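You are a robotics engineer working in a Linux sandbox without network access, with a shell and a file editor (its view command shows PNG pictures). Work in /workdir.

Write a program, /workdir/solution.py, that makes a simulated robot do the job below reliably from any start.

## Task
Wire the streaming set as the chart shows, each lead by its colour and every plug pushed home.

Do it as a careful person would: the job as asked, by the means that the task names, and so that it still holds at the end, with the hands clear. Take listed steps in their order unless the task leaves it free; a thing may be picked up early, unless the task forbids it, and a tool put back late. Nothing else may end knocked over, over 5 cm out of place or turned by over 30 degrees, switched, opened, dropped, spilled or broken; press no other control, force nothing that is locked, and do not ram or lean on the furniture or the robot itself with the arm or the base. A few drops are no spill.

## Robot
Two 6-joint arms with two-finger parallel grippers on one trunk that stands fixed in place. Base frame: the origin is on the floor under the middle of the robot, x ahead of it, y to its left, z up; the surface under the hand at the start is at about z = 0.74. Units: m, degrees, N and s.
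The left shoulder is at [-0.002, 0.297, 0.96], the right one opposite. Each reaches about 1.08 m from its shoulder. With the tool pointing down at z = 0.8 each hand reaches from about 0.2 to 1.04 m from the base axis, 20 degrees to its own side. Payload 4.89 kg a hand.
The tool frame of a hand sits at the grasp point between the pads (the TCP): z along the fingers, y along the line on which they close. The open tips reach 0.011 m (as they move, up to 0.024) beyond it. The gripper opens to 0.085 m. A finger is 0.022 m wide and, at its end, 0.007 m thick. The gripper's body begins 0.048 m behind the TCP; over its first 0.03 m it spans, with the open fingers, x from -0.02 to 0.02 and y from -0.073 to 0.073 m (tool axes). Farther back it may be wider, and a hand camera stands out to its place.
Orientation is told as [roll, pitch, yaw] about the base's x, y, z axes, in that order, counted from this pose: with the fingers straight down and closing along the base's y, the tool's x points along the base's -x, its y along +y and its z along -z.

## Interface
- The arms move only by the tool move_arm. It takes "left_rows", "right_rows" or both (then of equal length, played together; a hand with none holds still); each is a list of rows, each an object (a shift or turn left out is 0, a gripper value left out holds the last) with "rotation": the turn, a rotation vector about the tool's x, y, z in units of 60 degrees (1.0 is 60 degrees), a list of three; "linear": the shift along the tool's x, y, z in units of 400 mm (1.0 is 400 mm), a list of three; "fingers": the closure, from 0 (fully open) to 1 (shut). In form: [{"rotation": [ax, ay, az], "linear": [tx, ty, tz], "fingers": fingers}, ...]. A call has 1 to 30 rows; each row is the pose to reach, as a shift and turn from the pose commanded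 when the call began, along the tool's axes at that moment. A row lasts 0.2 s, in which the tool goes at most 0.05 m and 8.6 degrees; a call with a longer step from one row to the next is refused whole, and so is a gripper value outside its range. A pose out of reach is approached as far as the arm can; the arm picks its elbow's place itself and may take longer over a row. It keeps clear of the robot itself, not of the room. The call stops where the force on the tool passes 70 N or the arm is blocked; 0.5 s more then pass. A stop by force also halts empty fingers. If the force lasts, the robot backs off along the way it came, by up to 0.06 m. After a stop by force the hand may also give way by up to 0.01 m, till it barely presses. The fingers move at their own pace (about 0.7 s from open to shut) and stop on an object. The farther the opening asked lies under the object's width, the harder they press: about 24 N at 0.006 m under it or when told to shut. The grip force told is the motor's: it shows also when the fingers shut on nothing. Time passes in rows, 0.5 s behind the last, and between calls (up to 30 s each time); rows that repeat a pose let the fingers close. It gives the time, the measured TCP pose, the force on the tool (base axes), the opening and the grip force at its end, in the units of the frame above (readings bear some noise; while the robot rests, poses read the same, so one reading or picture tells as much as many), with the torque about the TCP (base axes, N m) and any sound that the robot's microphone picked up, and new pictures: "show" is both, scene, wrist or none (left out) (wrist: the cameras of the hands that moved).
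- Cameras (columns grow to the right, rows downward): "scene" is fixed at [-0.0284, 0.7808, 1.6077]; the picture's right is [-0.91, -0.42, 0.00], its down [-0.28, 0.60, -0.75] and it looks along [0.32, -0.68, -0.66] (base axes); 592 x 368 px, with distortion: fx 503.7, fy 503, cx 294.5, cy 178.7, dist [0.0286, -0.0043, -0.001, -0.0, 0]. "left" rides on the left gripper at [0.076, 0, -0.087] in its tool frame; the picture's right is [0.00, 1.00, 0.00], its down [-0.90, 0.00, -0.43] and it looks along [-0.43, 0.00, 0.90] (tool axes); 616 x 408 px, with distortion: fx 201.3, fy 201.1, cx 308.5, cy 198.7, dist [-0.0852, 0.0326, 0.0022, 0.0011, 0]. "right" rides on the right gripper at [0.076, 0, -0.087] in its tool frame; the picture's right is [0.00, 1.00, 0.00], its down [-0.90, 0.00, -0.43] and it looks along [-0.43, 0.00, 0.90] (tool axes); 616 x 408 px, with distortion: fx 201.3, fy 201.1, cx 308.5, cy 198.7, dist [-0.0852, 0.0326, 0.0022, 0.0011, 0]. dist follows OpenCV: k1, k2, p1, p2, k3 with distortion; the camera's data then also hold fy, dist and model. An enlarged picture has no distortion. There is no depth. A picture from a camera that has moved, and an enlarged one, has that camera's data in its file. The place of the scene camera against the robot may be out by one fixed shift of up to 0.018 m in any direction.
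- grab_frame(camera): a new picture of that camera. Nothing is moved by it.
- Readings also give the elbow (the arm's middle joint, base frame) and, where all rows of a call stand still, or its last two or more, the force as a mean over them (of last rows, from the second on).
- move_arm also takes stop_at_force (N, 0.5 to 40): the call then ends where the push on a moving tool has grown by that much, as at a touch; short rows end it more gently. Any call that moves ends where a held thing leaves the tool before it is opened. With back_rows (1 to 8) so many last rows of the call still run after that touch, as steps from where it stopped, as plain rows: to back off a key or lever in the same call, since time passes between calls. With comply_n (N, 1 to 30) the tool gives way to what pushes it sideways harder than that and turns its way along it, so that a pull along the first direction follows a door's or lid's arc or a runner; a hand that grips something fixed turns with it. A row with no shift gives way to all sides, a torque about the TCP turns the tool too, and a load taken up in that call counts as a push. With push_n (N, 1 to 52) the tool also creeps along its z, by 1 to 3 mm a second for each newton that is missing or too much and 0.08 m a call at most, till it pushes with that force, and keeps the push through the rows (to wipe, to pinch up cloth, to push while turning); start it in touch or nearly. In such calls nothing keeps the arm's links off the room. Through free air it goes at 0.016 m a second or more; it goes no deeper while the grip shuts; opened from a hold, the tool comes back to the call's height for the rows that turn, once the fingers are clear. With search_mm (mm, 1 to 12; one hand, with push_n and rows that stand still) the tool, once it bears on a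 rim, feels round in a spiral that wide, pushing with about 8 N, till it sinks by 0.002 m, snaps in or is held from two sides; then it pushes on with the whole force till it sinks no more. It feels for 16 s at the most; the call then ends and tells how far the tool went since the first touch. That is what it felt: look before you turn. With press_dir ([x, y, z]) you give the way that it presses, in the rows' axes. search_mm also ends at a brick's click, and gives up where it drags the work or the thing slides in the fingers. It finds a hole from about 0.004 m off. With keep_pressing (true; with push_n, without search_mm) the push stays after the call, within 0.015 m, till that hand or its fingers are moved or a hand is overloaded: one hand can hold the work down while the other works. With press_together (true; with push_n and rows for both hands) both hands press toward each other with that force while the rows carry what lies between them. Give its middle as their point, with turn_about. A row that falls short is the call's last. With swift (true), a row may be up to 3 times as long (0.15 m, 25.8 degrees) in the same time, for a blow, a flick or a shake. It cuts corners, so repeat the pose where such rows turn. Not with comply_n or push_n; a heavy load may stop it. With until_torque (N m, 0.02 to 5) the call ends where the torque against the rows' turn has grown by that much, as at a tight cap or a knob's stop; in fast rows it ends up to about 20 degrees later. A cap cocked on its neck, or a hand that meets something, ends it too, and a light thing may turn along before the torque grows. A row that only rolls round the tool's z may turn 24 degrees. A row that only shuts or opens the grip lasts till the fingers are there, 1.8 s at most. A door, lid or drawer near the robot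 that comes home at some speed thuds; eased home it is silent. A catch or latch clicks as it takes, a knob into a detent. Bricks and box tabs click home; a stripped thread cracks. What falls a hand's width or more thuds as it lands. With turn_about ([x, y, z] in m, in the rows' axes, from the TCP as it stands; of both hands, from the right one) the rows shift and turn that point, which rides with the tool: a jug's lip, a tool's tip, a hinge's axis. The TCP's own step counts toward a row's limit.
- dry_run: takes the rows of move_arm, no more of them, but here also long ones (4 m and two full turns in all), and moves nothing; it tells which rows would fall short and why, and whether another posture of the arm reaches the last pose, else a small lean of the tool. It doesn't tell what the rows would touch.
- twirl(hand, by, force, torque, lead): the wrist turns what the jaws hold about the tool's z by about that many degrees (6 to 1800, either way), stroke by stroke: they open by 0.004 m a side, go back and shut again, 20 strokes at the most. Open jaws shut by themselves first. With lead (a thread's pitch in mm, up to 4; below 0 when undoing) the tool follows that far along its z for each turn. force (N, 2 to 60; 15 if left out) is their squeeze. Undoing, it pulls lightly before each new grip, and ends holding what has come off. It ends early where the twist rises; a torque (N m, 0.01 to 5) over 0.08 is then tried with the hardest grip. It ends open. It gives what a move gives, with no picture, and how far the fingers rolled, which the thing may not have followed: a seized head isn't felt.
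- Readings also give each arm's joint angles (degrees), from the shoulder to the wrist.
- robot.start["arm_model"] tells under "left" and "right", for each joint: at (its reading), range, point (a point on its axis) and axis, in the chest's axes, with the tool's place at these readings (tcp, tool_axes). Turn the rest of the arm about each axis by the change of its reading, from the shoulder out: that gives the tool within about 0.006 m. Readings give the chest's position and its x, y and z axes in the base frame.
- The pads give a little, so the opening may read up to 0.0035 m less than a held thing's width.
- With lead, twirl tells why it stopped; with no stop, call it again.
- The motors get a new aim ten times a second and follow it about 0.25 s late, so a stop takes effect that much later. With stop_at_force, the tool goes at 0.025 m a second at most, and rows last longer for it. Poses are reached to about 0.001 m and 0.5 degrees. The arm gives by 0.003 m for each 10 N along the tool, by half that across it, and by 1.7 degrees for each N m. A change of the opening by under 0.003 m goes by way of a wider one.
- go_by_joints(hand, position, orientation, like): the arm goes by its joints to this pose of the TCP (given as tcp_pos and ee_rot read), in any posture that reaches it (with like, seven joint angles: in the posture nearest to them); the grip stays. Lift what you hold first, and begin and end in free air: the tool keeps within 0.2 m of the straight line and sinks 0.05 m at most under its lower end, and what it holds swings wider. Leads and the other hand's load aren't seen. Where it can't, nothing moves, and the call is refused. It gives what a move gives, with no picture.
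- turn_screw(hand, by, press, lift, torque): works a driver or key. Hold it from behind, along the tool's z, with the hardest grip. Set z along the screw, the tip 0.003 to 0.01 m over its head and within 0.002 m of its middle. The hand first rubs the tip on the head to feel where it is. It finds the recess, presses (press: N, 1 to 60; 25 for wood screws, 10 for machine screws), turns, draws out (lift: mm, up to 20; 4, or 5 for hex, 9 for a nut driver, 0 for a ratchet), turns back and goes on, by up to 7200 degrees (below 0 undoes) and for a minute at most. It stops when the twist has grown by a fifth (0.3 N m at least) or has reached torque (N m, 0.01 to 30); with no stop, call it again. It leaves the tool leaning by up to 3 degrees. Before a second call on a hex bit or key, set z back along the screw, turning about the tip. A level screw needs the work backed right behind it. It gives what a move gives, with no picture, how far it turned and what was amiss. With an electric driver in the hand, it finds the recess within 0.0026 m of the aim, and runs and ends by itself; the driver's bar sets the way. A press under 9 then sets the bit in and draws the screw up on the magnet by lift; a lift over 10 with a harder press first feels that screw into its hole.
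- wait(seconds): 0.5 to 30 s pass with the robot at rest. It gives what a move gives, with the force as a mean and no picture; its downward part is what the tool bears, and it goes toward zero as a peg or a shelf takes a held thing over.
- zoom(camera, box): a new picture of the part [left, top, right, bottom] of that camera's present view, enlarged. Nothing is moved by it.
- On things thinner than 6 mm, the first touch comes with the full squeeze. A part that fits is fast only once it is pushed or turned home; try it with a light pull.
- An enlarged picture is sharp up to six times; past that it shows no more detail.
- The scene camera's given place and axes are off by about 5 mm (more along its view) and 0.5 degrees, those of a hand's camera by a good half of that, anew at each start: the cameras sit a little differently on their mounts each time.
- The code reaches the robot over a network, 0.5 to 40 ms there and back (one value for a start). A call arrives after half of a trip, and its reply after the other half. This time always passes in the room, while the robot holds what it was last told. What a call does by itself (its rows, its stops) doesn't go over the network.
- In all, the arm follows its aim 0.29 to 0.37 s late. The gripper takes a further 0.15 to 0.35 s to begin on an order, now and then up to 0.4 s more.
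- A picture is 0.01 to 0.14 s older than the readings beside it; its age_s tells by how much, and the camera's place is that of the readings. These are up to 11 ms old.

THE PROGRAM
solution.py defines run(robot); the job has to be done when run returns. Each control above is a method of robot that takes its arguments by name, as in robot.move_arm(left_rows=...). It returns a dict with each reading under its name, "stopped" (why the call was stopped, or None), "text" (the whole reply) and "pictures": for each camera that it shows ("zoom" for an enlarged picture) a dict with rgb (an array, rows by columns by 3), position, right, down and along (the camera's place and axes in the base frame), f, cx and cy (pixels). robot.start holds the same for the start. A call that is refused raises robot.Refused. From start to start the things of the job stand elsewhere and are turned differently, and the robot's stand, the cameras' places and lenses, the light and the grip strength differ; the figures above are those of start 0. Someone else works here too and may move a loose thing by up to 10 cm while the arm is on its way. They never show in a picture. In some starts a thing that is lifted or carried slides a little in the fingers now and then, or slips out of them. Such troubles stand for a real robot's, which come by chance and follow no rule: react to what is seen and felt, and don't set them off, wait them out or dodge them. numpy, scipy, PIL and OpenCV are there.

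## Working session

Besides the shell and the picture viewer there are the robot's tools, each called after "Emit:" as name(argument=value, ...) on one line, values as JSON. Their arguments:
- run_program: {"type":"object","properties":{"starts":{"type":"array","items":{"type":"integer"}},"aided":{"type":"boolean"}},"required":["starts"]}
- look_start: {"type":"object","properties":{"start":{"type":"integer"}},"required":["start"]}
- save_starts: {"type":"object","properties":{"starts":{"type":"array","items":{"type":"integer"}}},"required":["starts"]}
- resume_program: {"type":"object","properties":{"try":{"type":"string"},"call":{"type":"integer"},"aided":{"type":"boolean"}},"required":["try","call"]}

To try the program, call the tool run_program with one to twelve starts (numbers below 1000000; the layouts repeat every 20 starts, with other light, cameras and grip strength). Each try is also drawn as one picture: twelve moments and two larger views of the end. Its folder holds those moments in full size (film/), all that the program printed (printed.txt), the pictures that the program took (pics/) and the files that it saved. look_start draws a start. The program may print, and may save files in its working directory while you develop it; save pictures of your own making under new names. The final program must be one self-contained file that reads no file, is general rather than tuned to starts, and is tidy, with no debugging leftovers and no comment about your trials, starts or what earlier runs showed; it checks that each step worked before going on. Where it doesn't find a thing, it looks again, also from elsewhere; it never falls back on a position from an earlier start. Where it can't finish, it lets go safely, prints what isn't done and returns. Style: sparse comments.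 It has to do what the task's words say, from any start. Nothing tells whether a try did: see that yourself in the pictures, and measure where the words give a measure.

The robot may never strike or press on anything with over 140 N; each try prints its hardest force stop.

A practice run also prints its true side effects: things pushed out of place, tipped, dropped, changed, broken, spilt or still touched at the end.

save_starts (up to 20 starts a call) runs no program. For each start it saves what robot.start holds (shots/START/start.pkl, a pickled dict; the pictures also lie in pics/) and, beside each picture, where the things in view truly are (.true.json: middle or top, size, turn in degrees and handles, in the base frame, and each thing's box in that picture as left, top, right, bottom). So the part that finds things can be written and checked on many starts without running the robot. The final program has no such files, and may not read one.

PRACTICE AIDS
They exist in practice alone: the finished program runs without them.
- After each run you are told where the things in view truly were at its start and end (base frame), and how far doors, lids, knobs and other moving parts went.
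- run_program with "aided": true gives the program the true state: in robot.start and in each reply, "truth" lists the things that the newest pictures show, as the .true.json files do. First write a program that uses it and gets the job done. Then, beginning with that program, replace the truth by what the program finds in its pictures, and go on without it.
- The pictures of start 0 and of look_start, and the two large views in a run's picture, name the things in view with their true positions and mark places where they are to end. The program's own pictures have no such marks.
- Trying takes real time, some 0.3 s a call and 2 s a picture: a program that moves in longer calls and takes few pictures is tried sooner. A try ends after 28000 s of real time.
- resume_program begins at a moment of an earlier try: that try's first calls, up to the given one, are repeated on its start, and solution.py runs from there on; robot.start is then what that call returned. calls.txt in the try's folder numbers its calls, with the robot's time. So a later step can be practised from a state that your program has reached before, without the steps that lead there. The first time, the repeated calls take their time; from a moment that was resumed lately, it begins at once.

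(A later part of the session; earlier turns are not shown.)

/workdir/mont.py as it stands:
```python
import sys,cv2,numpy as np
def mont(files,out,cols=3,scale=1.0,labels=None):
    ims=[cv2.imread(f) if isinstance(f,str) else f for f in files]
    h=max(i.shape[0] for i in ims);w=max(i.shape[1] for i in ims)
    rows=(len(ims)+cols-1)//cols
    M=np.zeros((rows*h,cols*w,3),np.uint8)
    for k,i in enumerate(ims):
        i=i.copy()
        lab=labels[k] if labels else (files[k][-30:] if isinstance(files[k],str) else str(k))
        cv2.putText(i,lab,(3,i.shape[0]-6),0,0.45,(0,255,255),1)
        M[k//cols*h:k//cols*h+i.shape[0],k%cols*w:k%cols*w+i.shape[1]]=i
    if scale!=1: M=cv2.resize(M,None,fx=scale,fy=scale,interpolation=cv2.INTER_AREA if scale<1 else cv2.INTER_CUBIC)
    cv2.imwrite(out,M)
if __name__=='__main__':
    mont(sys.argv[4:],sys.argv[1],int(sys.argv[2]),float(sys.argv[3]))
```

Emit:
run_program(starts=[100,102,104,105,106,111,113,114,116,117])

```text
start 100: the program ran to its end; ended at 459 s after 225 calls; force stops 0; side effects: none; picture: runs/021_start100/film.png
truly, at the start (base frame, m): red lead middle [0.441, -0.207, 0.743]; red plug middle [0.481, -0.002, 0.748], turned 110.0 degrees; red plug middle [0.398, -0.411, 0.748], turned 94.0 degrees; green lead middle [0.308, -0.009, 0.743]; green plug middle [0.326, 0.198, 0.748], turned 95.0 degrees; green plug middle [0.263, -0.213, 0.748], turned 103.0 degrees; blue lead middle [0.421, -0.111, 0.744]; blue plug middle [0.387, 0.096, 0.748], turned 132.0 degrees; blue plug middle [0.453, -0.317, 0.748], turned 96.0 degrees; yellow lead middle [0.329, -0.142, 0.743]; yellow plug middle [0.343, 0.066, 0.748], turned 81.0 degrees; yellow plug middle [0.312, -0.35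, 0.748], turned 125.0 degrees; keycap box middle [0.545, -0.485, 0.748], turned -90.0 degrees; blue mailer left inner wall middle [0.391, -0.518, 0.741], turned to -0.0 degrees (shut 90.0, open 0.0); blue mailer left back ear middle [0.469, -0.591, 0.741], turned to 0.0 degrees (shut 90.0, open 0.0); blue mailer left wall top middle [0.391, -0.549, 0.741], turned to -0.0 degrees (shut 90.0, open 0.0)
truly, at the end (base frame, m): red lead middle [0.411, 0.006, 0.757]; red plug middle [0.514, 0.113, 0.78], turned -93.0 degrees; red plug middle [0.514, -0.092, 0.78], turned 29.0 degrees; green lead middle [0.399, -0.014, 0.761]; green plug middle [0.514, 0.033, 0.78], turned 23.0 degrees; green plug middle [0.514, -0.046, 0.78], turned -118.0 degrees; blue lead middle [0.4, -0.23, 0.76]; blue plug middle [0.514, -0.184, 0.78], turned -30.0 degrees; blue plug middle [0.514, -0.263, 0.78], turned 38.0 degrees; yellow lead middle [0.409, -0.245, 0.765]; yellow plug middle [0.514, -0.138, 0.78], turned -101.0 degrees; yellow plug middle [0.514, -0.343, 0.78], turned 87.0 degrees
truly, parts that move: blue mailer left inner wall turns from 90 (shut) to 0 (open) degrees: -0 at the start, -0 to -0 on the way, -0 at the end; blue mailer left back ear turns from 90 (shut) to 0 (open) degrees: 0 at the start, 0 to 0 on the way, 0 at the end; blue mailer left wall top turns from 90 (shut) to 0 (open) degrees: -0 at the start, -0 to -0 on the way, -0 at the end; blue mailer left outer wall turns from 90 (shut) to 0 (open) degrees: -0 at the start, -0 to -0 on the way, -0 at the end; blue mailer left front ear turns from 90 (shut) to 0 (open) degrees: -0 at the start, -0 to -0 on the way, -0 at the end
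chart, left to right: red, green, green, red, yellow, blue, blue, yellow
blue plug is home in socket 7
blue plug is home in socket 6
yellow plug is home in socket 5
yellow plug is home in socket 8
red plug is home in socket 1
red plug is home in socket 4
green plug is home in socket 3
green plug is home in socket 2
all plugs are home

start 102: the program ran to its end; ended at 461 s after 231 calls; force stops 0; side effects: none; picture: runs/021_start102/film.png
truly, at the start (base frame, m): red lead middle [0.432, -0.026, 0.743]; red plug middle [0.434, 0.183, 0.748], turned 118.0 degrees; red plug middle [0.43, -0.235, 0.748], turned 106.0 degrees; green lead middle [0.354, -0.042, 0.743]; green plug middle [0.355, 0.167, 0.748], turned 100.0 degrees; green plug middle [0.352, -0.251, 0.748], turned 106.0 degrees; blue lead middle [0.469, 0.082, 0.743]; blue plug middle [0.474, 0.29, 0.748], turned 94.0 degrees; blue plug middle [0.464, -0.127, 0.748], turned 120.0 degrees; yellow lead middle [0.393, -0.04, 0.743]; yellow plug middle [0.394, 0.169, 0.748], turned 95.0 degrees; yellow plug middle [0.393, -0.249, 0.748], turned 117.0 degrees; silver knob middle [0.625, 0.39, 0.748], turned -90.0 degrees; yellow keycap middle [0.57, 0.365, 0.746], turned -90.0 degrees; red keycap middle [0.57, 0.415, 0.746], turned -90.0 degrees; leaflet middle [0.794, 0.55, 0.873], turned -90.0 degrees
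truly, at the end (base frame, m): red lead middle [0.461, 0.152, 0.76]; red plug middle [0.564, 0.058, 0.78], turned -102.0 degrees; red plug middle [0.564, 0.263, 0.78], turned -90.0 degrees; green lead middle [0.448, 0.138, 0.761]; green plug middle [0.564, 0.183, 0.78], turned -141.0 degrees; green plug middle [0.564, 0.104, 0.78], turned 144.0 degrees; blue lead middle [0.452, -0.051, 0.759]; blue plug middle [0.564, -0.034, 0.78], turned -133.0 degrees; blue plug middle [0.564, -0.113, 0.78], turned -72.0 degrees; yellow lead middle [0.459, -0.097, 0.763]; yellow plug middle [0.564, 0.012, 0.78], turned -151.0 degrees; yellow plug middle [0.564, -0.193, 0.78], turned -67.0 degrees
truly, parts that move: blue mailer left inner wall turns from 90 (shut) to 0 (open) degrees: -0 at the start, -0 to -0 on the way, -0 at the end; blue mailer left wall top turns from 90 (shut) to 0 (open) degrees: -0 at the start, -0 to -0 on the way, -0 at the end; blue mailer left back ear turns from 90 (shut) to 0 (open) degrees: 0 at the start, 0 to 0 on the way, 0 at the end; blue mailer left outer wall turns from 90 (shut) to 0 (open) degrees: -0 at the start, -0 to -0 on the way, -0 at the end; blue mailer left front ear turns from 90 (shut) to 0 (open) degrees: -0 at the start, -0 to -0 on the way, -0 at the end
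chart, left to right: red, green, green, red, yellow, blue, blue, yellow
blue plug is home in socket 7
blue plug is home in socket 6
yellow plug is home in socket 8
yellow plug is home in socket 5
red plug is home in socket 4
red plug is home in socket 1
green plug is home in socket 2
green plug is home in socket 3
all plugs are home

start 104: the program ran to its end; ended at 546 s after 256 calls; force stops 0; side effects: none; picture: runs/021_start104/film.png
truly, at the start (base frame, m): red lead middle [0.354, -0.116, 0.743]; red plug middle [0.332, 0.091, 0.748], turned 124.0 degrees; red plug middle [0.377, -0.324, 0.748], turned 113.0 degrees; green lead middle [0.273, 0.086, 0.743]; green plug middle [0.291, 0.294, 0.748], turned 97.0 degrees; green plug middle [0.257, -0.122, 0.748], turned 105.0 degrees; blue lead middle [0.366, 0.034, 0.743]; blue plug middle [0.344, 0.241, 0.748], turned 102.0 degrees; blue plug middle [0.388, -0.174, 0.748], turned 128.0 degrees; yellow lead middle [0.274, -0.119, 0.743]; yellow plug middle [0.282, 0.089, 0.748], turned 98.0 degrees; yellow plug middle [0.265, -0.328, 0.748], turned 114.0 degrees; keycap box middle [0.495, -0.385, 0.748], turned -90.0 degrees; yellow keycap middle [0.47, 0.315, 0.746], turned -90.0 degrees; silver knob middle [0.525, 0.34, 0.748], turned -90.0 degrees; blue keycap middle [0.42, 0.315, 0.746], turned -90.0 degrees
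truly, at the end (base frame, m): red lead middle [0.433, 0.09, 0.798]; red plug middle [0.464, 0.008, 0.78], turned 167.0 degrees; red plug middle [0.464, 0.213, 0.78], turned 25.0 degrees; green lead middle [0.348, 0.089, 0.761]; green plug middle [0.464, 0.133, 0.78], turned -104.0 degrees; green plug middle [0.464, 0.054, 0.78], turned 9.0 degrees; blue lead middle [0.349, -0.128, 0.758]; blue plug middle [0.464, -0.163, 0.78], turned 116.0 degrees; blue plug middle [0.464, -0.084, 0.78], turned 90.0 degrees; yellow lead middle [0.358, -0.145, 0.764]; yellow plug middle [0.464, -0.038, 0.78], turned 161.0 degrees; yellow plug middle [0.464, -0.243, 0.78], turned 96.0 degrees
truly, parts that move: blue mailer left inner wall turns from 90 (shut) to 0 (open) degrees: -0 at the start, -0 to -0 on the way, -0 at the end; blue mailer left wall top turns from 90 (shut) to 0 (open) degrees: -0 at the start, -0 to -0 on the way, -0 at the end; blue mailer left back ear turns from 90 (shut) to 0 (open) degrees: 0 at the start, 0 to 0 on the way, 0 at the end; blue mailer left outer wall turns from 90 (shut) to 0 (open) degrees: -0 at the start, -0 to -0 on the way, -0 at the end; blue mailer left front ear turns from 90 (shut) to 0 (open) degrees: -0 at the start, -0 to -0 on the way, -0 at the end
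chart, left to right: red, green, green, red, yellow, blue, blue, yellow
green plug is home in socket 3
green plug is home in socket 2
red plug is home in socket 1
red plug is home in socket 4
blue plug is home in socket 6
blue plug is home in socket 7
yellow plug: the fingers missed the plug
yellow plug is home in socket 5
yellow plug is home in socket 8
all plugs are home

start 105: the program ran to its end; ended at 489 s after 228 calls; force stops 0; side effects: none; picture: runs/021_start105/film.png
truly, at the start (base frame, m): red lead middle [0.395, 0.048, 0.743]; red plug middle [0.398, 0.257, 0.748], turned 117.0 degrees; red plug middle [0.391, -0.161, 0.748], turned 106.0 degrees; green lead middle [0.293, 0.074, 0.743]; green plug middle [0.293, 0.283, 0.748], turned 100.0 degrees; green plug middle [0.293, -0.135, 0.748], turned 107.0 degrees; blue lead middle [0.439, 0.059, 0.743]; blue plug middle [0.45, 0.267, 0.748], turned 93.0 degrees; blue plug middle [0.429, -0.15, 0.748], turned 119.0 degrees; yellow lead middle [0.466, -0.041, 0.743]; yellow plug middle [0.462, 0.168, 0.748], turned 97.0 degrees; yellow plug middle [0.471, -0.25, 0.748], turned 119.0 degrees; leaflet middle [0.744, 0.55, 0.873], turned -90.0 degrees; silver knob middle [0.575, 0.39, 0.748], turned -90.0 degrees; yellow keycap middle [0.52, 0.365, 0.746], turned -90.0 degrees; red keycap middle [0.52, 0.415, 0.746], turned -90.0 degrees
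truly, at the end (base frame, m): red lead middle [0.411, 0.157, 0.757]; red plug middle [0.514, 0.263, 0.78], turned 89.0 degrees; red plug middle [0.514, 0.058, 0.78], turned 92.0 degrees; green lead middle [0.399, 0.135, 0.761]; green plug middle [0.514, 0.183, 0.78], turned 24.0 degrees; green plug middle [0.514, 0.104, 0.78], turned -162.0 degrees; blue lead middle [0.399, -0.078, 0.76]; blue plug middle [0.514, -0.034, 0.78], turned 90.0 degrees; blue plug middle [0.514, -0.113, 0.78], turned 87.0 degrees; yellow lead middle [0.411, -0.088, 0.759]; yellow plug middle [0.514, 0.012, 0.78], turned -124.0 degrees; yellow plug middle [0.514, -0.193, 0.78], turned -28.0 degrees
truly, parts that move: blue mailer left inner wall turns from 90 (shut) to 0 (open) degrees: -0 at the start, -0 to -0 on the way, -0 at the end; blue mailer left wall top turns from 90 (shut) to 0 (open) degrees: -0 at the start, -0 to -0 on the way, -0 at the end; blue mailer left back ear turns from 90 (shut) to 0 (open) degrees: 0 at the start, 0 to 0 on the way, 0 at the end; blue mailer left outer wall turns from 90 (shut) to 0 (open) degrees: -0 at the start, -0 to -0 on the way, -0 at the end; blue mailer left front ear turns from 90 (shut) to 0 (open) degrees: -0 at the start, -0 to -0 on the way, -0 at the end
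chart, left to right: red, green, green, red, yellow, blue, blue, yellow
blue plug is home in socket 7
blue plug is home in socket 6
yellow plug is home in socket 8
yellow plug is home in socket 5
red plug is home in socket 1
red plug is home in socket 4
green plug is home in socket 3
green plug is home in socket 2
all plugs are home

start 106: the program ran to its end; ended at 548 s after 247 calls; force stops 0; side effects: none; picture: runs/021_start106/film.png
truly, at the start (base frame, m): red lead middle [0.356, -0.222, 0.743]; red plug middle [0.347, -0.013, 0.748], turned 121.0 degrees; red plug middle [0.365, -0.431, 0.748], turned 109.0 degrees; green lead middle [0.243, -0.132, 0.743]; green plug middle [0.241, 0.077, 0.748], turned 101.0 degrees; green plug middle [0.246, -0.341, 0.748], turned 108.0 degrees; blue lead middle [0.412, -0.121, 0.743]; blue plug middle [0.388, 0.087, 0.748], turned 102.0 degrees; blue plug middle [0.437, -0.328, 0.748], turned 129.0 degrees; yellow lead middle [0.263, -0.025, 0.743]; yellow plug middle [0.242, 0.183, 0.748], turned 101.0 degrees; yellow plug middle [0.283, -0.233, 0.748], turned 123.0 degrees; keycap box middle [0.495, -0.485, 0.748], turned -90.0 degrees; blue mailer left lid wing middle [0.498, -0.6, 0.741], turned to 0.0 degrees (shut 90.0, open 0.0); blue mailer left back ear middle [0.419, -0.591, 0.741], turned to 0.0 degrees (shut 90.0, open 0.0); blue mailer left inner wall middle [0.341, -0.518, 0.741], turned to -0.0 degrees (shut 90.0, open 0.0)
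truly, at the end (base frame, m): red lead middle [0.361, 0.007, 0.757]; red plug middle [0.464, 0.113, 0.78], turned 98.0 degrees; red plug middle [0.464, -0.092, 0.78], turned -54.0 degrees; green lead middle [0.349, -0.009, 0.759]; green plug middle [0.464, 0.033, 0.78], turned -104.0 degrees; green plug middle [0.464, -0.046, 0.78], turned -147.0 degrees; blue lead middle [0.348, -0.24, 0.762]; blue plug middle [0.464, -0.263, 0.78], turned -47.0 degrees; blue plug middle [0.464, -0.184, 0.78], turned -89.0 degrees; yellow lead middle [0.358, -0.246, 0.766]; yellow plug middle [0.464, -0.138, 0.78], turned -101.0 degrees; yellow plug middle [0.464, -0.343, 0.78], turned 62.0 degrees
truly, parts that move: blue mailer left lid wing turns from 90 (shut) to 0 (open) degrees: 0 at the start, 0 to 0 on the way, 0 at the end; blue mailer left back ear turns from 90 (shut) to 0 (open) degrees: 0 at the start, 0 to 0 on the way, 0 at the end; blue mailer left inner wall turns from 90 (shut) to 0 (open) degrees: -0 at the start, -0 to -0 on the way, -0 at the end; blue mailer left wall top turns from 90 (shut) to 0 (open) degrees: -0 at the start, -0 to -0 on the way, -0 at the end; blue mailer left outer wall turns from 90 (shut) to 0 (open) degrees: -0 at the start, -0 to -0 on the way, -0 at the end
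chart, left to right: red, green, green, red, yellow, blue, blue, yellow
blue plug is home in socket 7
blue plug is home in socket 6
yellow plug is home in socket 8
yellow plug is home in socket 5
red plug is home in socket 1
red plug is home in socket 4
green plug is home in socket 2
green plug is home in socket 3
all plugs are home

start 111: the program ran to its end; ended at 491 s after 230 calls; force stops 0; side effects: none; picture: runs/021_start111/film.png
truly, at the start (base frame, m): red lead middle [0.401, -0.01, 0.743]; red plug middle [0.4, 0.199, 0.748], turned 119.0 degrees; red plug middle [0.403, -0.219, 0.748], turned 107.0 degrees; green lead middle [0.311, 0.064, 0.744]; green plug middle [0.296, 0.273, 0.748], turned 148.0 degrees; green plug middle [0.331, -0.145, 0.748], turned 95.0 degrees; blue lead middle [0.471, -0.09, 0.743]; blue plug middle [0.463, 0.119, 0.748], turned 98.0 degrees; blue plug middle [0.48, -0.299, 0.748], turned 124.0 degrees; yellow lead middle [0.322, -0.077, 0.743]; yellow plug middle [0.344, 0.131, 0.748], turned 85.0 degrees; yellow plug middle [0.3, -0.285, 0.748], turned -175.0 degrees; silver knob middle [0.575, 0.34, 0.748], turned -90.0 degrees; leaflet middle [0.744, 0.5, 0.873], turned -90.0 degrees; yellow keycap middle [0.52, 0.315, 0.746], turned -90.0 degrees; red keycap middle [0.52, 0.365, 0.746], turned -90.0 degrees
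truly, at the end (base frame, m): red lead middle [0.411, 0.104, 0.758]; red plug middle [0.514, 0.213, 0.78], turned 159.0 degrees; red plug middle [0.514, 0.008, 0.78], turned 74.0 degrees; green lead middle [0.402, 0.081, 0.758]; green plug middle [0.514, 0.054, 0.78], turned 66.0 degrees; green plug middle [0.514, 0.133, 0.78], turned -170.0 degrees; blue lead middle [0.399, -0.125, 0.759]; blue plug middle [0.514, -0.084, 0.78], turned -67.0 degrees; blue plug middle [0.514, -0.163, 0.78], turned -89.0 degrees; yellow lead middle [0.408, -0.143, 0.763]; yellow plug middle [0.514, -0.243, 0.78], turned 158.0 degrees; yellow plug middle [0.514, -0.038, 0.78], turned -28.0 degrees
truly, parts that move: blue mailer left inner wall turns from 90 (shut) to 0 (open) degrees: -0 at the start, -0 to -0 on the way, -0 at the end; blue mailer left wall top turns from 90 (shut) to 0 (open) degrees: -0 at the start, -0 to -0 on the way, -0 at the end; blue mailer left back ear turns from 90 (shut) to 0 (open) degrees: 0 at the start, 0 to 0 on the way, 0 at the end; blue mailer left outer wall turns from 90 (shut) to 0 (open) degrees: -0 at the start, -0 to -0 on the way, -0 at the end; blue mailer left front ear turns from 90 (shut) to 0 (open) degrees: -0 at the start, -0 to -0 on the way, -0 at the end
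chart, left to right: red, green, green, red, yellow, blue, blue, yellow
blue plug is home in socket 7
blue plug is home in socket 6
red plug is home in socket 4
red plug is home in socket 1
green plug is home in socket 3
green plug is home in socket 2
yellow plug is home in socket 5
yellow plug is home in socket 8
all plugs are home

start 113: the program ran to its end; ended at 473 s after 229 calls; force stops 0; side effects: none; picture: runs/021_start113/film.png
truly, at the start (base frame, m): red lead middle [0.388, -0.154, 0.743]; red plug middle [0.345, 0.051, 0.748], turned 130.0 degrees; red plug middle [0.431, -0.358, 0.748], turned 119.0 degrees; green lead middle [0.229, -0.08, 0.743]; green plug middle [0.236, 0.129, 0.748], turned 98.0 degrees; green plug middle [0.222, -0.289, 0.748], turned 105.0 degrees; blue lead middle [0.415, -0.059, 0.743]; blue plug middle [0.399, 0.149, 0.748], turned 100.0 degrees; blue plug middle [0.432, -0.267, 0.748], turned 126.0 degrees; yellow lead middle [0.298, -0.019, 0.743]; yellow plug middle [0.291, 0.19, 0.748], turned 97.0 degrees; yellow plug middle [0.306, -0.227, 0.748], turned 119.0 degrees; keycap box middle [0.495, -0.435, 0.748], turned -90.0 degrees; yellow keycap middle [0.47, 0.265, 0.746], turned -90.0 degrees; silver knob middle [0.525, 0.29, 0.748], turned -90.0 degrees; blue keycap middle [0.42, 0.265, 0.746], turned -90.0 degrees
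truly, at the end (base frame, m): red lead middle [0.365, 0.045, 0.758]; red plug middle [0.463, 0.163, 0.78], turned 169.0 degrees; red plug middle [0.464, -0.042, 0.78], turned -3.0 degrees; green lead middle [0.348, 0.038, 0.761]; green plug middle [0.464, 0.083, 0.78], turned 26.0 degrees; green plug middle [0.464, 0.004, 0.78], turned 96.0 degrees; blue lead middle [0.375, -0.124, 0.769]; blue plug middle [0.464, -0.134, 0.78], turned -36.0 degrees; blue plug middle [0.464, -0.213, 0.78], turned -88.0 degrees; yellow lead middle [0.386, -0.15, 0.775]; yellow plug middle [0.464, -0.088, 0.78], turned -55.0 degrees; yellow plug middle [0.464, -0.293, 0.78], turned 107.0 degrees
truly, parts that move: blue mailer left inner wall turns from 90 (shut) to 0 (open) degrees: -0 at the start, -0 to -0 on the way, -0 at the end; blue mailer left wall top turns from 90 (shut) to 0 (open) degrees: -0 at the start, -0 to -0 on the way, -0 at the end; blue mailer left back ear turns from 90 (shut) to 0 (open) degrees: 0 at the start, 0 to 0 on the way, 0 at the end; blue mailer left outer wall turns from 90 (shut) to 0 (open) degrees: -0 at the start, -0 to -0 on the way, -0 at the end; blue mailer left front ear turns from 90 (shut) to 0 (open) degrees: -0 at the start, -0 to -0 on the way, -0 at the end
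chart, left to right: red, green, green, red, yellow, blue, blue, yellow
blue plug is home in socket 7
blue plug is home in socket 6
yellow plug is home in socket 5
yellow plug is home in socket 8
red plug is home in socket 1
red plug is home in socket 4
green plug is home in socket 2
green plug is home in socket 3
all plugs are home

start 114: the program ran to its end; ended at 474 s after 243 calls; force stops 0; side effects: none; picture: runs/021_start114/film.png
truly, at the start (base frame, m): red lead middle [0.437, -0.1, 0.743]; red plug middle [0.438, 0.109, 0.748], turned 118.0 degrees; red plug middle [0.436, -0.309, 0.748], turned 106.0 degrees; green lead middle [0.325, -0.139, 0.743]; green plug middle [0.33, 0.07, 0.748], turned 99.0 degrees; green plug middle [0.321, -0.348, 0.748], turned 105.0 degrees; blue lead middle [0.509, -0.006, 0.743]; blue plug middle [0.487, 0.201, 0.748], turned 102.0 degrees; blue plug middle [0.532, -0.214, 0.748], turned 128.0 degrees; yellow lead middle [0.404, -0.11, 0.743]; yellow plug middle [0.405, 0.099, 0.748], turned 95.0 degrees; yellow plug middle [0.404, -0.319, 0.748], turned 117.0 degrees; keycap box middle [0.595, -0.435, 0.748], turned -90.0 degrees; blue mailer left inner wall middle [0.441, -0.468, 0.741], turned to -0.0 degrees (shut 90.0, open 0.0); blue mailer left wall top middle [0.441, -0.499, 0.741], turned to -0.0 degrees (shut 90.0, open 0.0); blue keycap middle [0.52, 0.265, 0.746], turned -90.0 degrees
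truly, at the end (base frame, m): red lead middle [0.461, 0.052, 0.76]; red plug middle [0.564, -0.042, 0.78], turned -100.0 degrees; red plug middle [0.564, 0.163, 0.78], turned -90.0 degrees; green lead middle [0.448, 0.038, 0.761]; green plug middle [0.564, 0.083, 0.78], turned 103.0 degrees; green plug middle [0.564, 0.004, 0.78], turned -34.0 degrees; blue lead middle [0.451, -0.154, 0.759]; blue plug middle [0.564, -0.134, 0.78], turned 127.0 degrees; blue plug middle [0.564, -0.213, 0.78], turned -76.0 degrees; yellow lead middle [0.459, -0.196, 0.764]; yellow plug middle [0.564, -0.088, 0.78], turned -109.0 degrees; yellow plug middle [0.564, -0.293, 0.78], turned 90.0 degrees
truly, parts that move: blue mailer left inner wall turns from 90 (shut) to 0 (open) degrees: -0 at the start, -0 to -0 on the way, -0 at the end; blue mailer left wall top turns from 90 (shut) to 0 (open) degrees: -0 at the start, -0 to -0 on the way, -0 at the end; blue mailer left back ear turns from 90 (shut) to 0 (open) degrees: 0 at the start, 0 to 0 on the way, 0 at the end; blue mailer left outer wall turns from 90 (shut) to 0 (open) degrees: -0 at the start, -0 to -0 on the way, -0 at the end; blue mailer left front ear turns from 90 (shut) to 0 (open) degrees: -0 at the start, -0 to -0 on the way, -0 at the end
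chart, left to right: red, green, green, red, yellow, blue, blue, yellow
blue plug is home in socket 7
blue plug is home in socket 6
yellow plug is home in socket 8
yellow plug is home in socket 5
red plug is home in socket 4
red plug is home in socket 1
green plug is home in socket 2
green plug is home in socket 3
all plugs are home

start 116: the program ran to its end; ended at 490 s after 228 calls; force stops 0; side effects: none; picture: runs/021_start116/film.png
truly, at the start (base frame, m): red lead middle [0.401, -0.188, 0.743]; red plug middle [0.402, 0.022, 0.748], turned 118.0 degrees; red plug middle [0.399, -0.396, 0.748], turned 106.0 degrees; green lead middle [0.29, -0.212, 0.743]; green plug middle [0.301, -0.003, 0.748], turned 97.0 degrees; green plug middle [0.28, -0.421, 0.748], turned 104.0 degrees; blue lead middle [0.439, -0.054, 0.743]; blue plug middle [0.399, 0.152, 0.748], turned 107.0 degrees; blue plug middle [0.48, -0.259, 0.748], turned 133.0 degrees; yellow lead middle [0.355, -0.1, 0.743]; yellow plug middle [0.35, 0.109, 0.748], turned 96.0 degrees; yellow plug middle [0.359, -0.309, 0.748], turned 119.0 degrees; yellow keycap middle [0.52, 0.215, 0.746], turned -90.0 degrees; silver knob middle [0.575, 0.24, 0.748], turned -90.0 degrees; blue keycap middle [0.47, 0.215, 0.746], turned -90.0 degrees; keycap box middle [0.545, -0.485, 0.748], turned -90.0 degrees
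truly, at the end (base frame, m): red lead middle [0.411, 0.001, 0.76]; red plug middle [0.514, -0.092, 0.78], turned -166.0 degrees; red plug middle [0.514, 0.113, 0.78], turned -90.0 degrees; green lead middle [0.398, -0.012, 0.761]; green plug middle [0.514, 0.033, 0.78], turned 78.0 degrees; green plug middle [0.514, -0.046, 0.78], turned 146.0 degrees; blue lead middle [0.398, -0.224, 0.76]; blue plug middle [0.514, -0.263, 0.78], turned -74.0 degrees; blue plug middle [0.514, -0.184, 0.78], turned -90.0 degrees; yellow lead middle [0.408, -0.245, 0.766]; yellow plug middle [0.514, -0.138, 0.78], turned 133.0 degrees; yellow plug middle [0.514, -0.343, 0.78], turned 58.0 degrees
truly, parts that move: blue mailer left inner wall turns from 90 (shut) to 0 (open) degrees: -0 at the start, -0 to -0 on the way, -0 at the end; blue mailer left wall top turns from 90 (shut) to 0 (open) degrees: -0 at the start, -0 to -0 on the way, -0 at the end; blue mailer left back ear turns from 90 (shut) to 0 (open) degrees: 0 at the start, 0 to 0 on the way, 0 at the end; blue mailer left outer wall turns from 90 (shut) to 0 (open) degrees: -0 at the start, -0 to -0 on the way, -0 at the end; blue mailer left front ear turns from 90 (shut) to 0 (open) degrees: -0 at the start, -0 to -0 on the way, -0 at the end
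chart, left to right: red, green, green, red, yellow, blue, blue, yellow
blue plug is home in socket 7
blue plug is home in socket 6
yellow plug is home in socket 8
yellow plug is home in socket 5
red plug is home in socket 4
red plug is home in socket 1
green plug is home in socket 2
green plug is home in socket 3
all plugs are home

start 117: the program ran to its end; ended at 435 s after 222 calls; force stops 0; side effects: none; picture: runs/021_start117/film.png
truly, at the start (base frame, m): red lead middle [0.478, 0.009, 0.743]; red plug middle [0.48, 0.218, 0.748], turned 118.0 degrees; red plug middle [0.477, -0.2, 0.748], turned 106.0 degrees; green lead middle [0.29, -0.029, 0.743]; green plug middle [0.298, 0.18, 0.748], turned 98.0 degrees; green plug middle [0.282, -0.238, 0.748], turned 104.0 degrees; blue lead middle [0.446, -0.117, 0.743]; blue plug middle [0.442, 0.092, 0.748], turned 97.0 degrees; blue plug middle [0.45, -0.326, 0.748], turned 123.0 degrees; yellow lead middle [0.402, -0.004, 0.743]; yellow plug middle [0.395, 0.205, 0.748], turned 97.0 degrees; yellow plug middle [0.41, -0.213, 0.748], turned 119.0 degrees; yellow keycap middle [0.52, 0.315, 0.746], turned -90.0 degrees; blue keycap middle [0.47, 0.315, 0.746], turned -90.0 degrees; silver knob middle [0.575, 0.34, 0.748], turned -90.0 degrees; purple keycap middle [0.42, 0.315, 0.746], turned -90.0 degrees
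truly, at the end (base frame, m): red lead middle [0.416, 0.094, 0.758]; red plug middle [0.514, 0.213, 0.78], turned 162.0 degrees; red plug middle [0.514, 0.008, 0.78], turned 75.0 degrees; green lead middle [0.409, 0.064, 0.761]; green plug middle [0.514, 0.133, 0.78], turned 80.0 degrees; green plug middle [0.514, 0.054, 0.78], turned 84.0 degrees; blue lead middle [0.439, -0.065, 0.762]; blue plug middle [0.514, -0.084, 0.78], turned -42.0 degrees; blue plug middle [0.514, -0.163, 0.78], turned -171.0 degrees; yellow lead middle [0.411, -0.143, 0.757]; yellow plug middle [0.514, -0.038, 0.78], turned -161.0 degrees; yellow plug middle [0.514, -0.243, 0.78], turned -85.0 degrees
truly, parts that move: blue mailer left inner wall turns from 90 (shut) to 0 (open) degrees: -0 at the start, -0 to -0 on the way, -0 at the end; blue mailer left wall top turns from 90 (shut) to 0 (open) degrees: -0 at the start, -0 to -0 on the way, -0 at the end; blue mailer left back ear turns from 90 (shut) to 0 (open) degrees: 0 at the start, 0 to 0 on the way, 0 at the end; blue mailer left outer wall turns from 90 (shut) to 0 (open) degrees: -0 at the start, -0 to -0 on the way, -0 at the end; blue mailer left front ear turns from 90 (shut) to 0 (open) degrees: -0 at the start, -0 to -0 on the way, -0 at the end
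chart, left to right: red, green, green, red, yellow, blue, blue, yellow
red plug is home in socket 1
red plug is home in socket 4
green plug is home in socket 3
green plug is home in socket 2
blue plug is home in socket 6
blue plug is home in socket 7
yellow plug is home in socket 5
yellow plug is home in socket 8
all plugs are home
```

View /workdir/runs/021_start104/film.png

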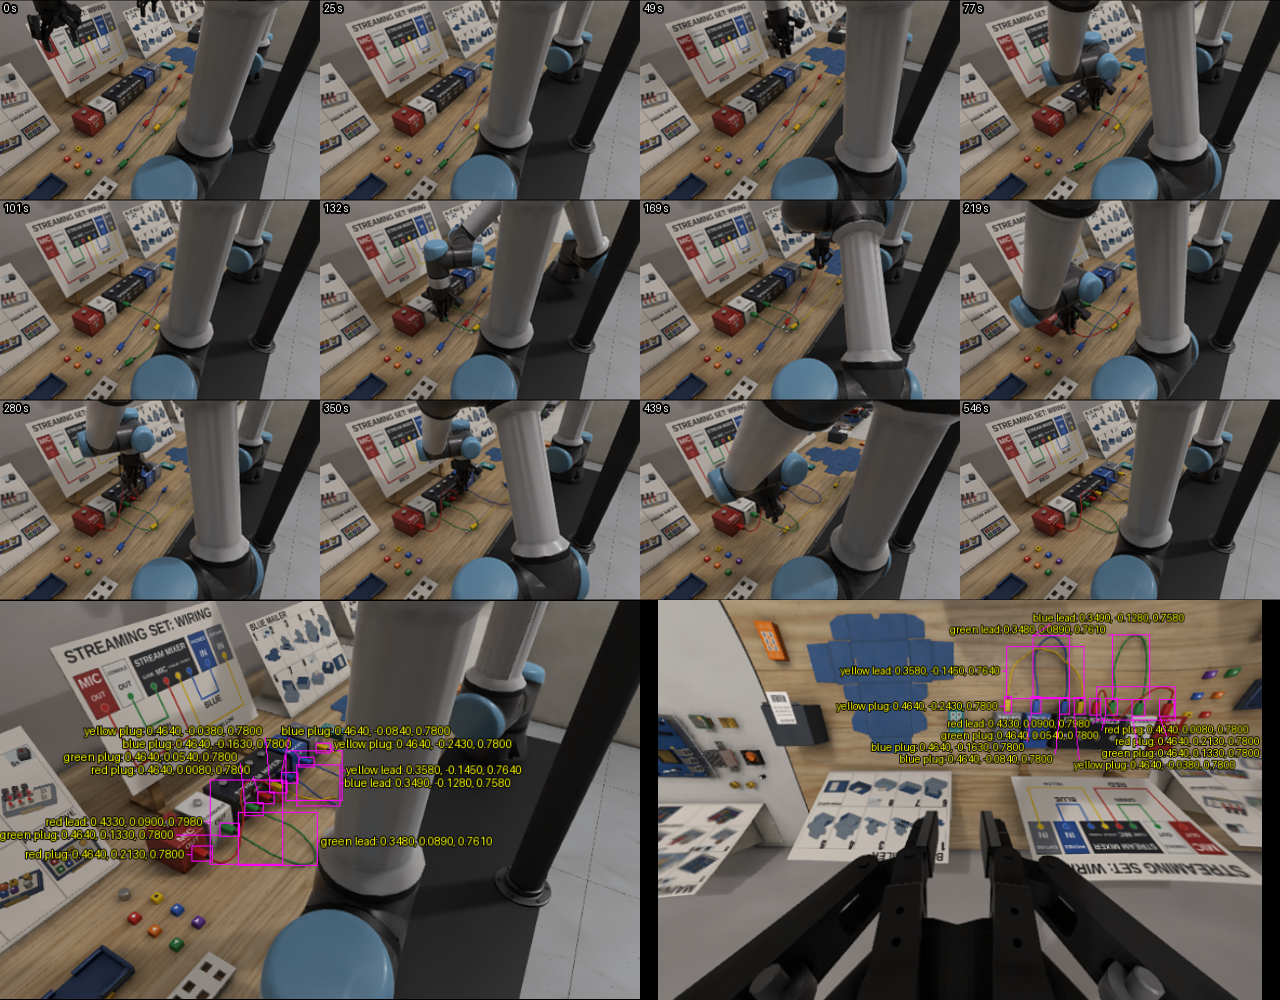

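```bash
cd /workdir && python3 - <<'E'
import glob
from mont import mont
fs=[];lab=[]
for s in (104,113,117):
    z=sorted(glob.glob(f'runs/021_start{s}/pics/*_zoom.png'),key=lambda f:int(f.split('/')[-1].split('_')[0]))
    fs+=z[-2:];lab+=[str(s)]*2
mont(fs,'v/a.png',2,0.9,labels=lab)
E
ls runs/021_start104/film | tr '\n' ' '; grep -il "thud" runs/021_*/calls.txt
```

```text
00_0s.png 01_25s.png 02_49s.png 03_77s.png 04_101s.png 05_132s.png 06_169s.png 07_219s.png 08_280s.png 09_350s.png 10_439s.png 11_546s.png 
```

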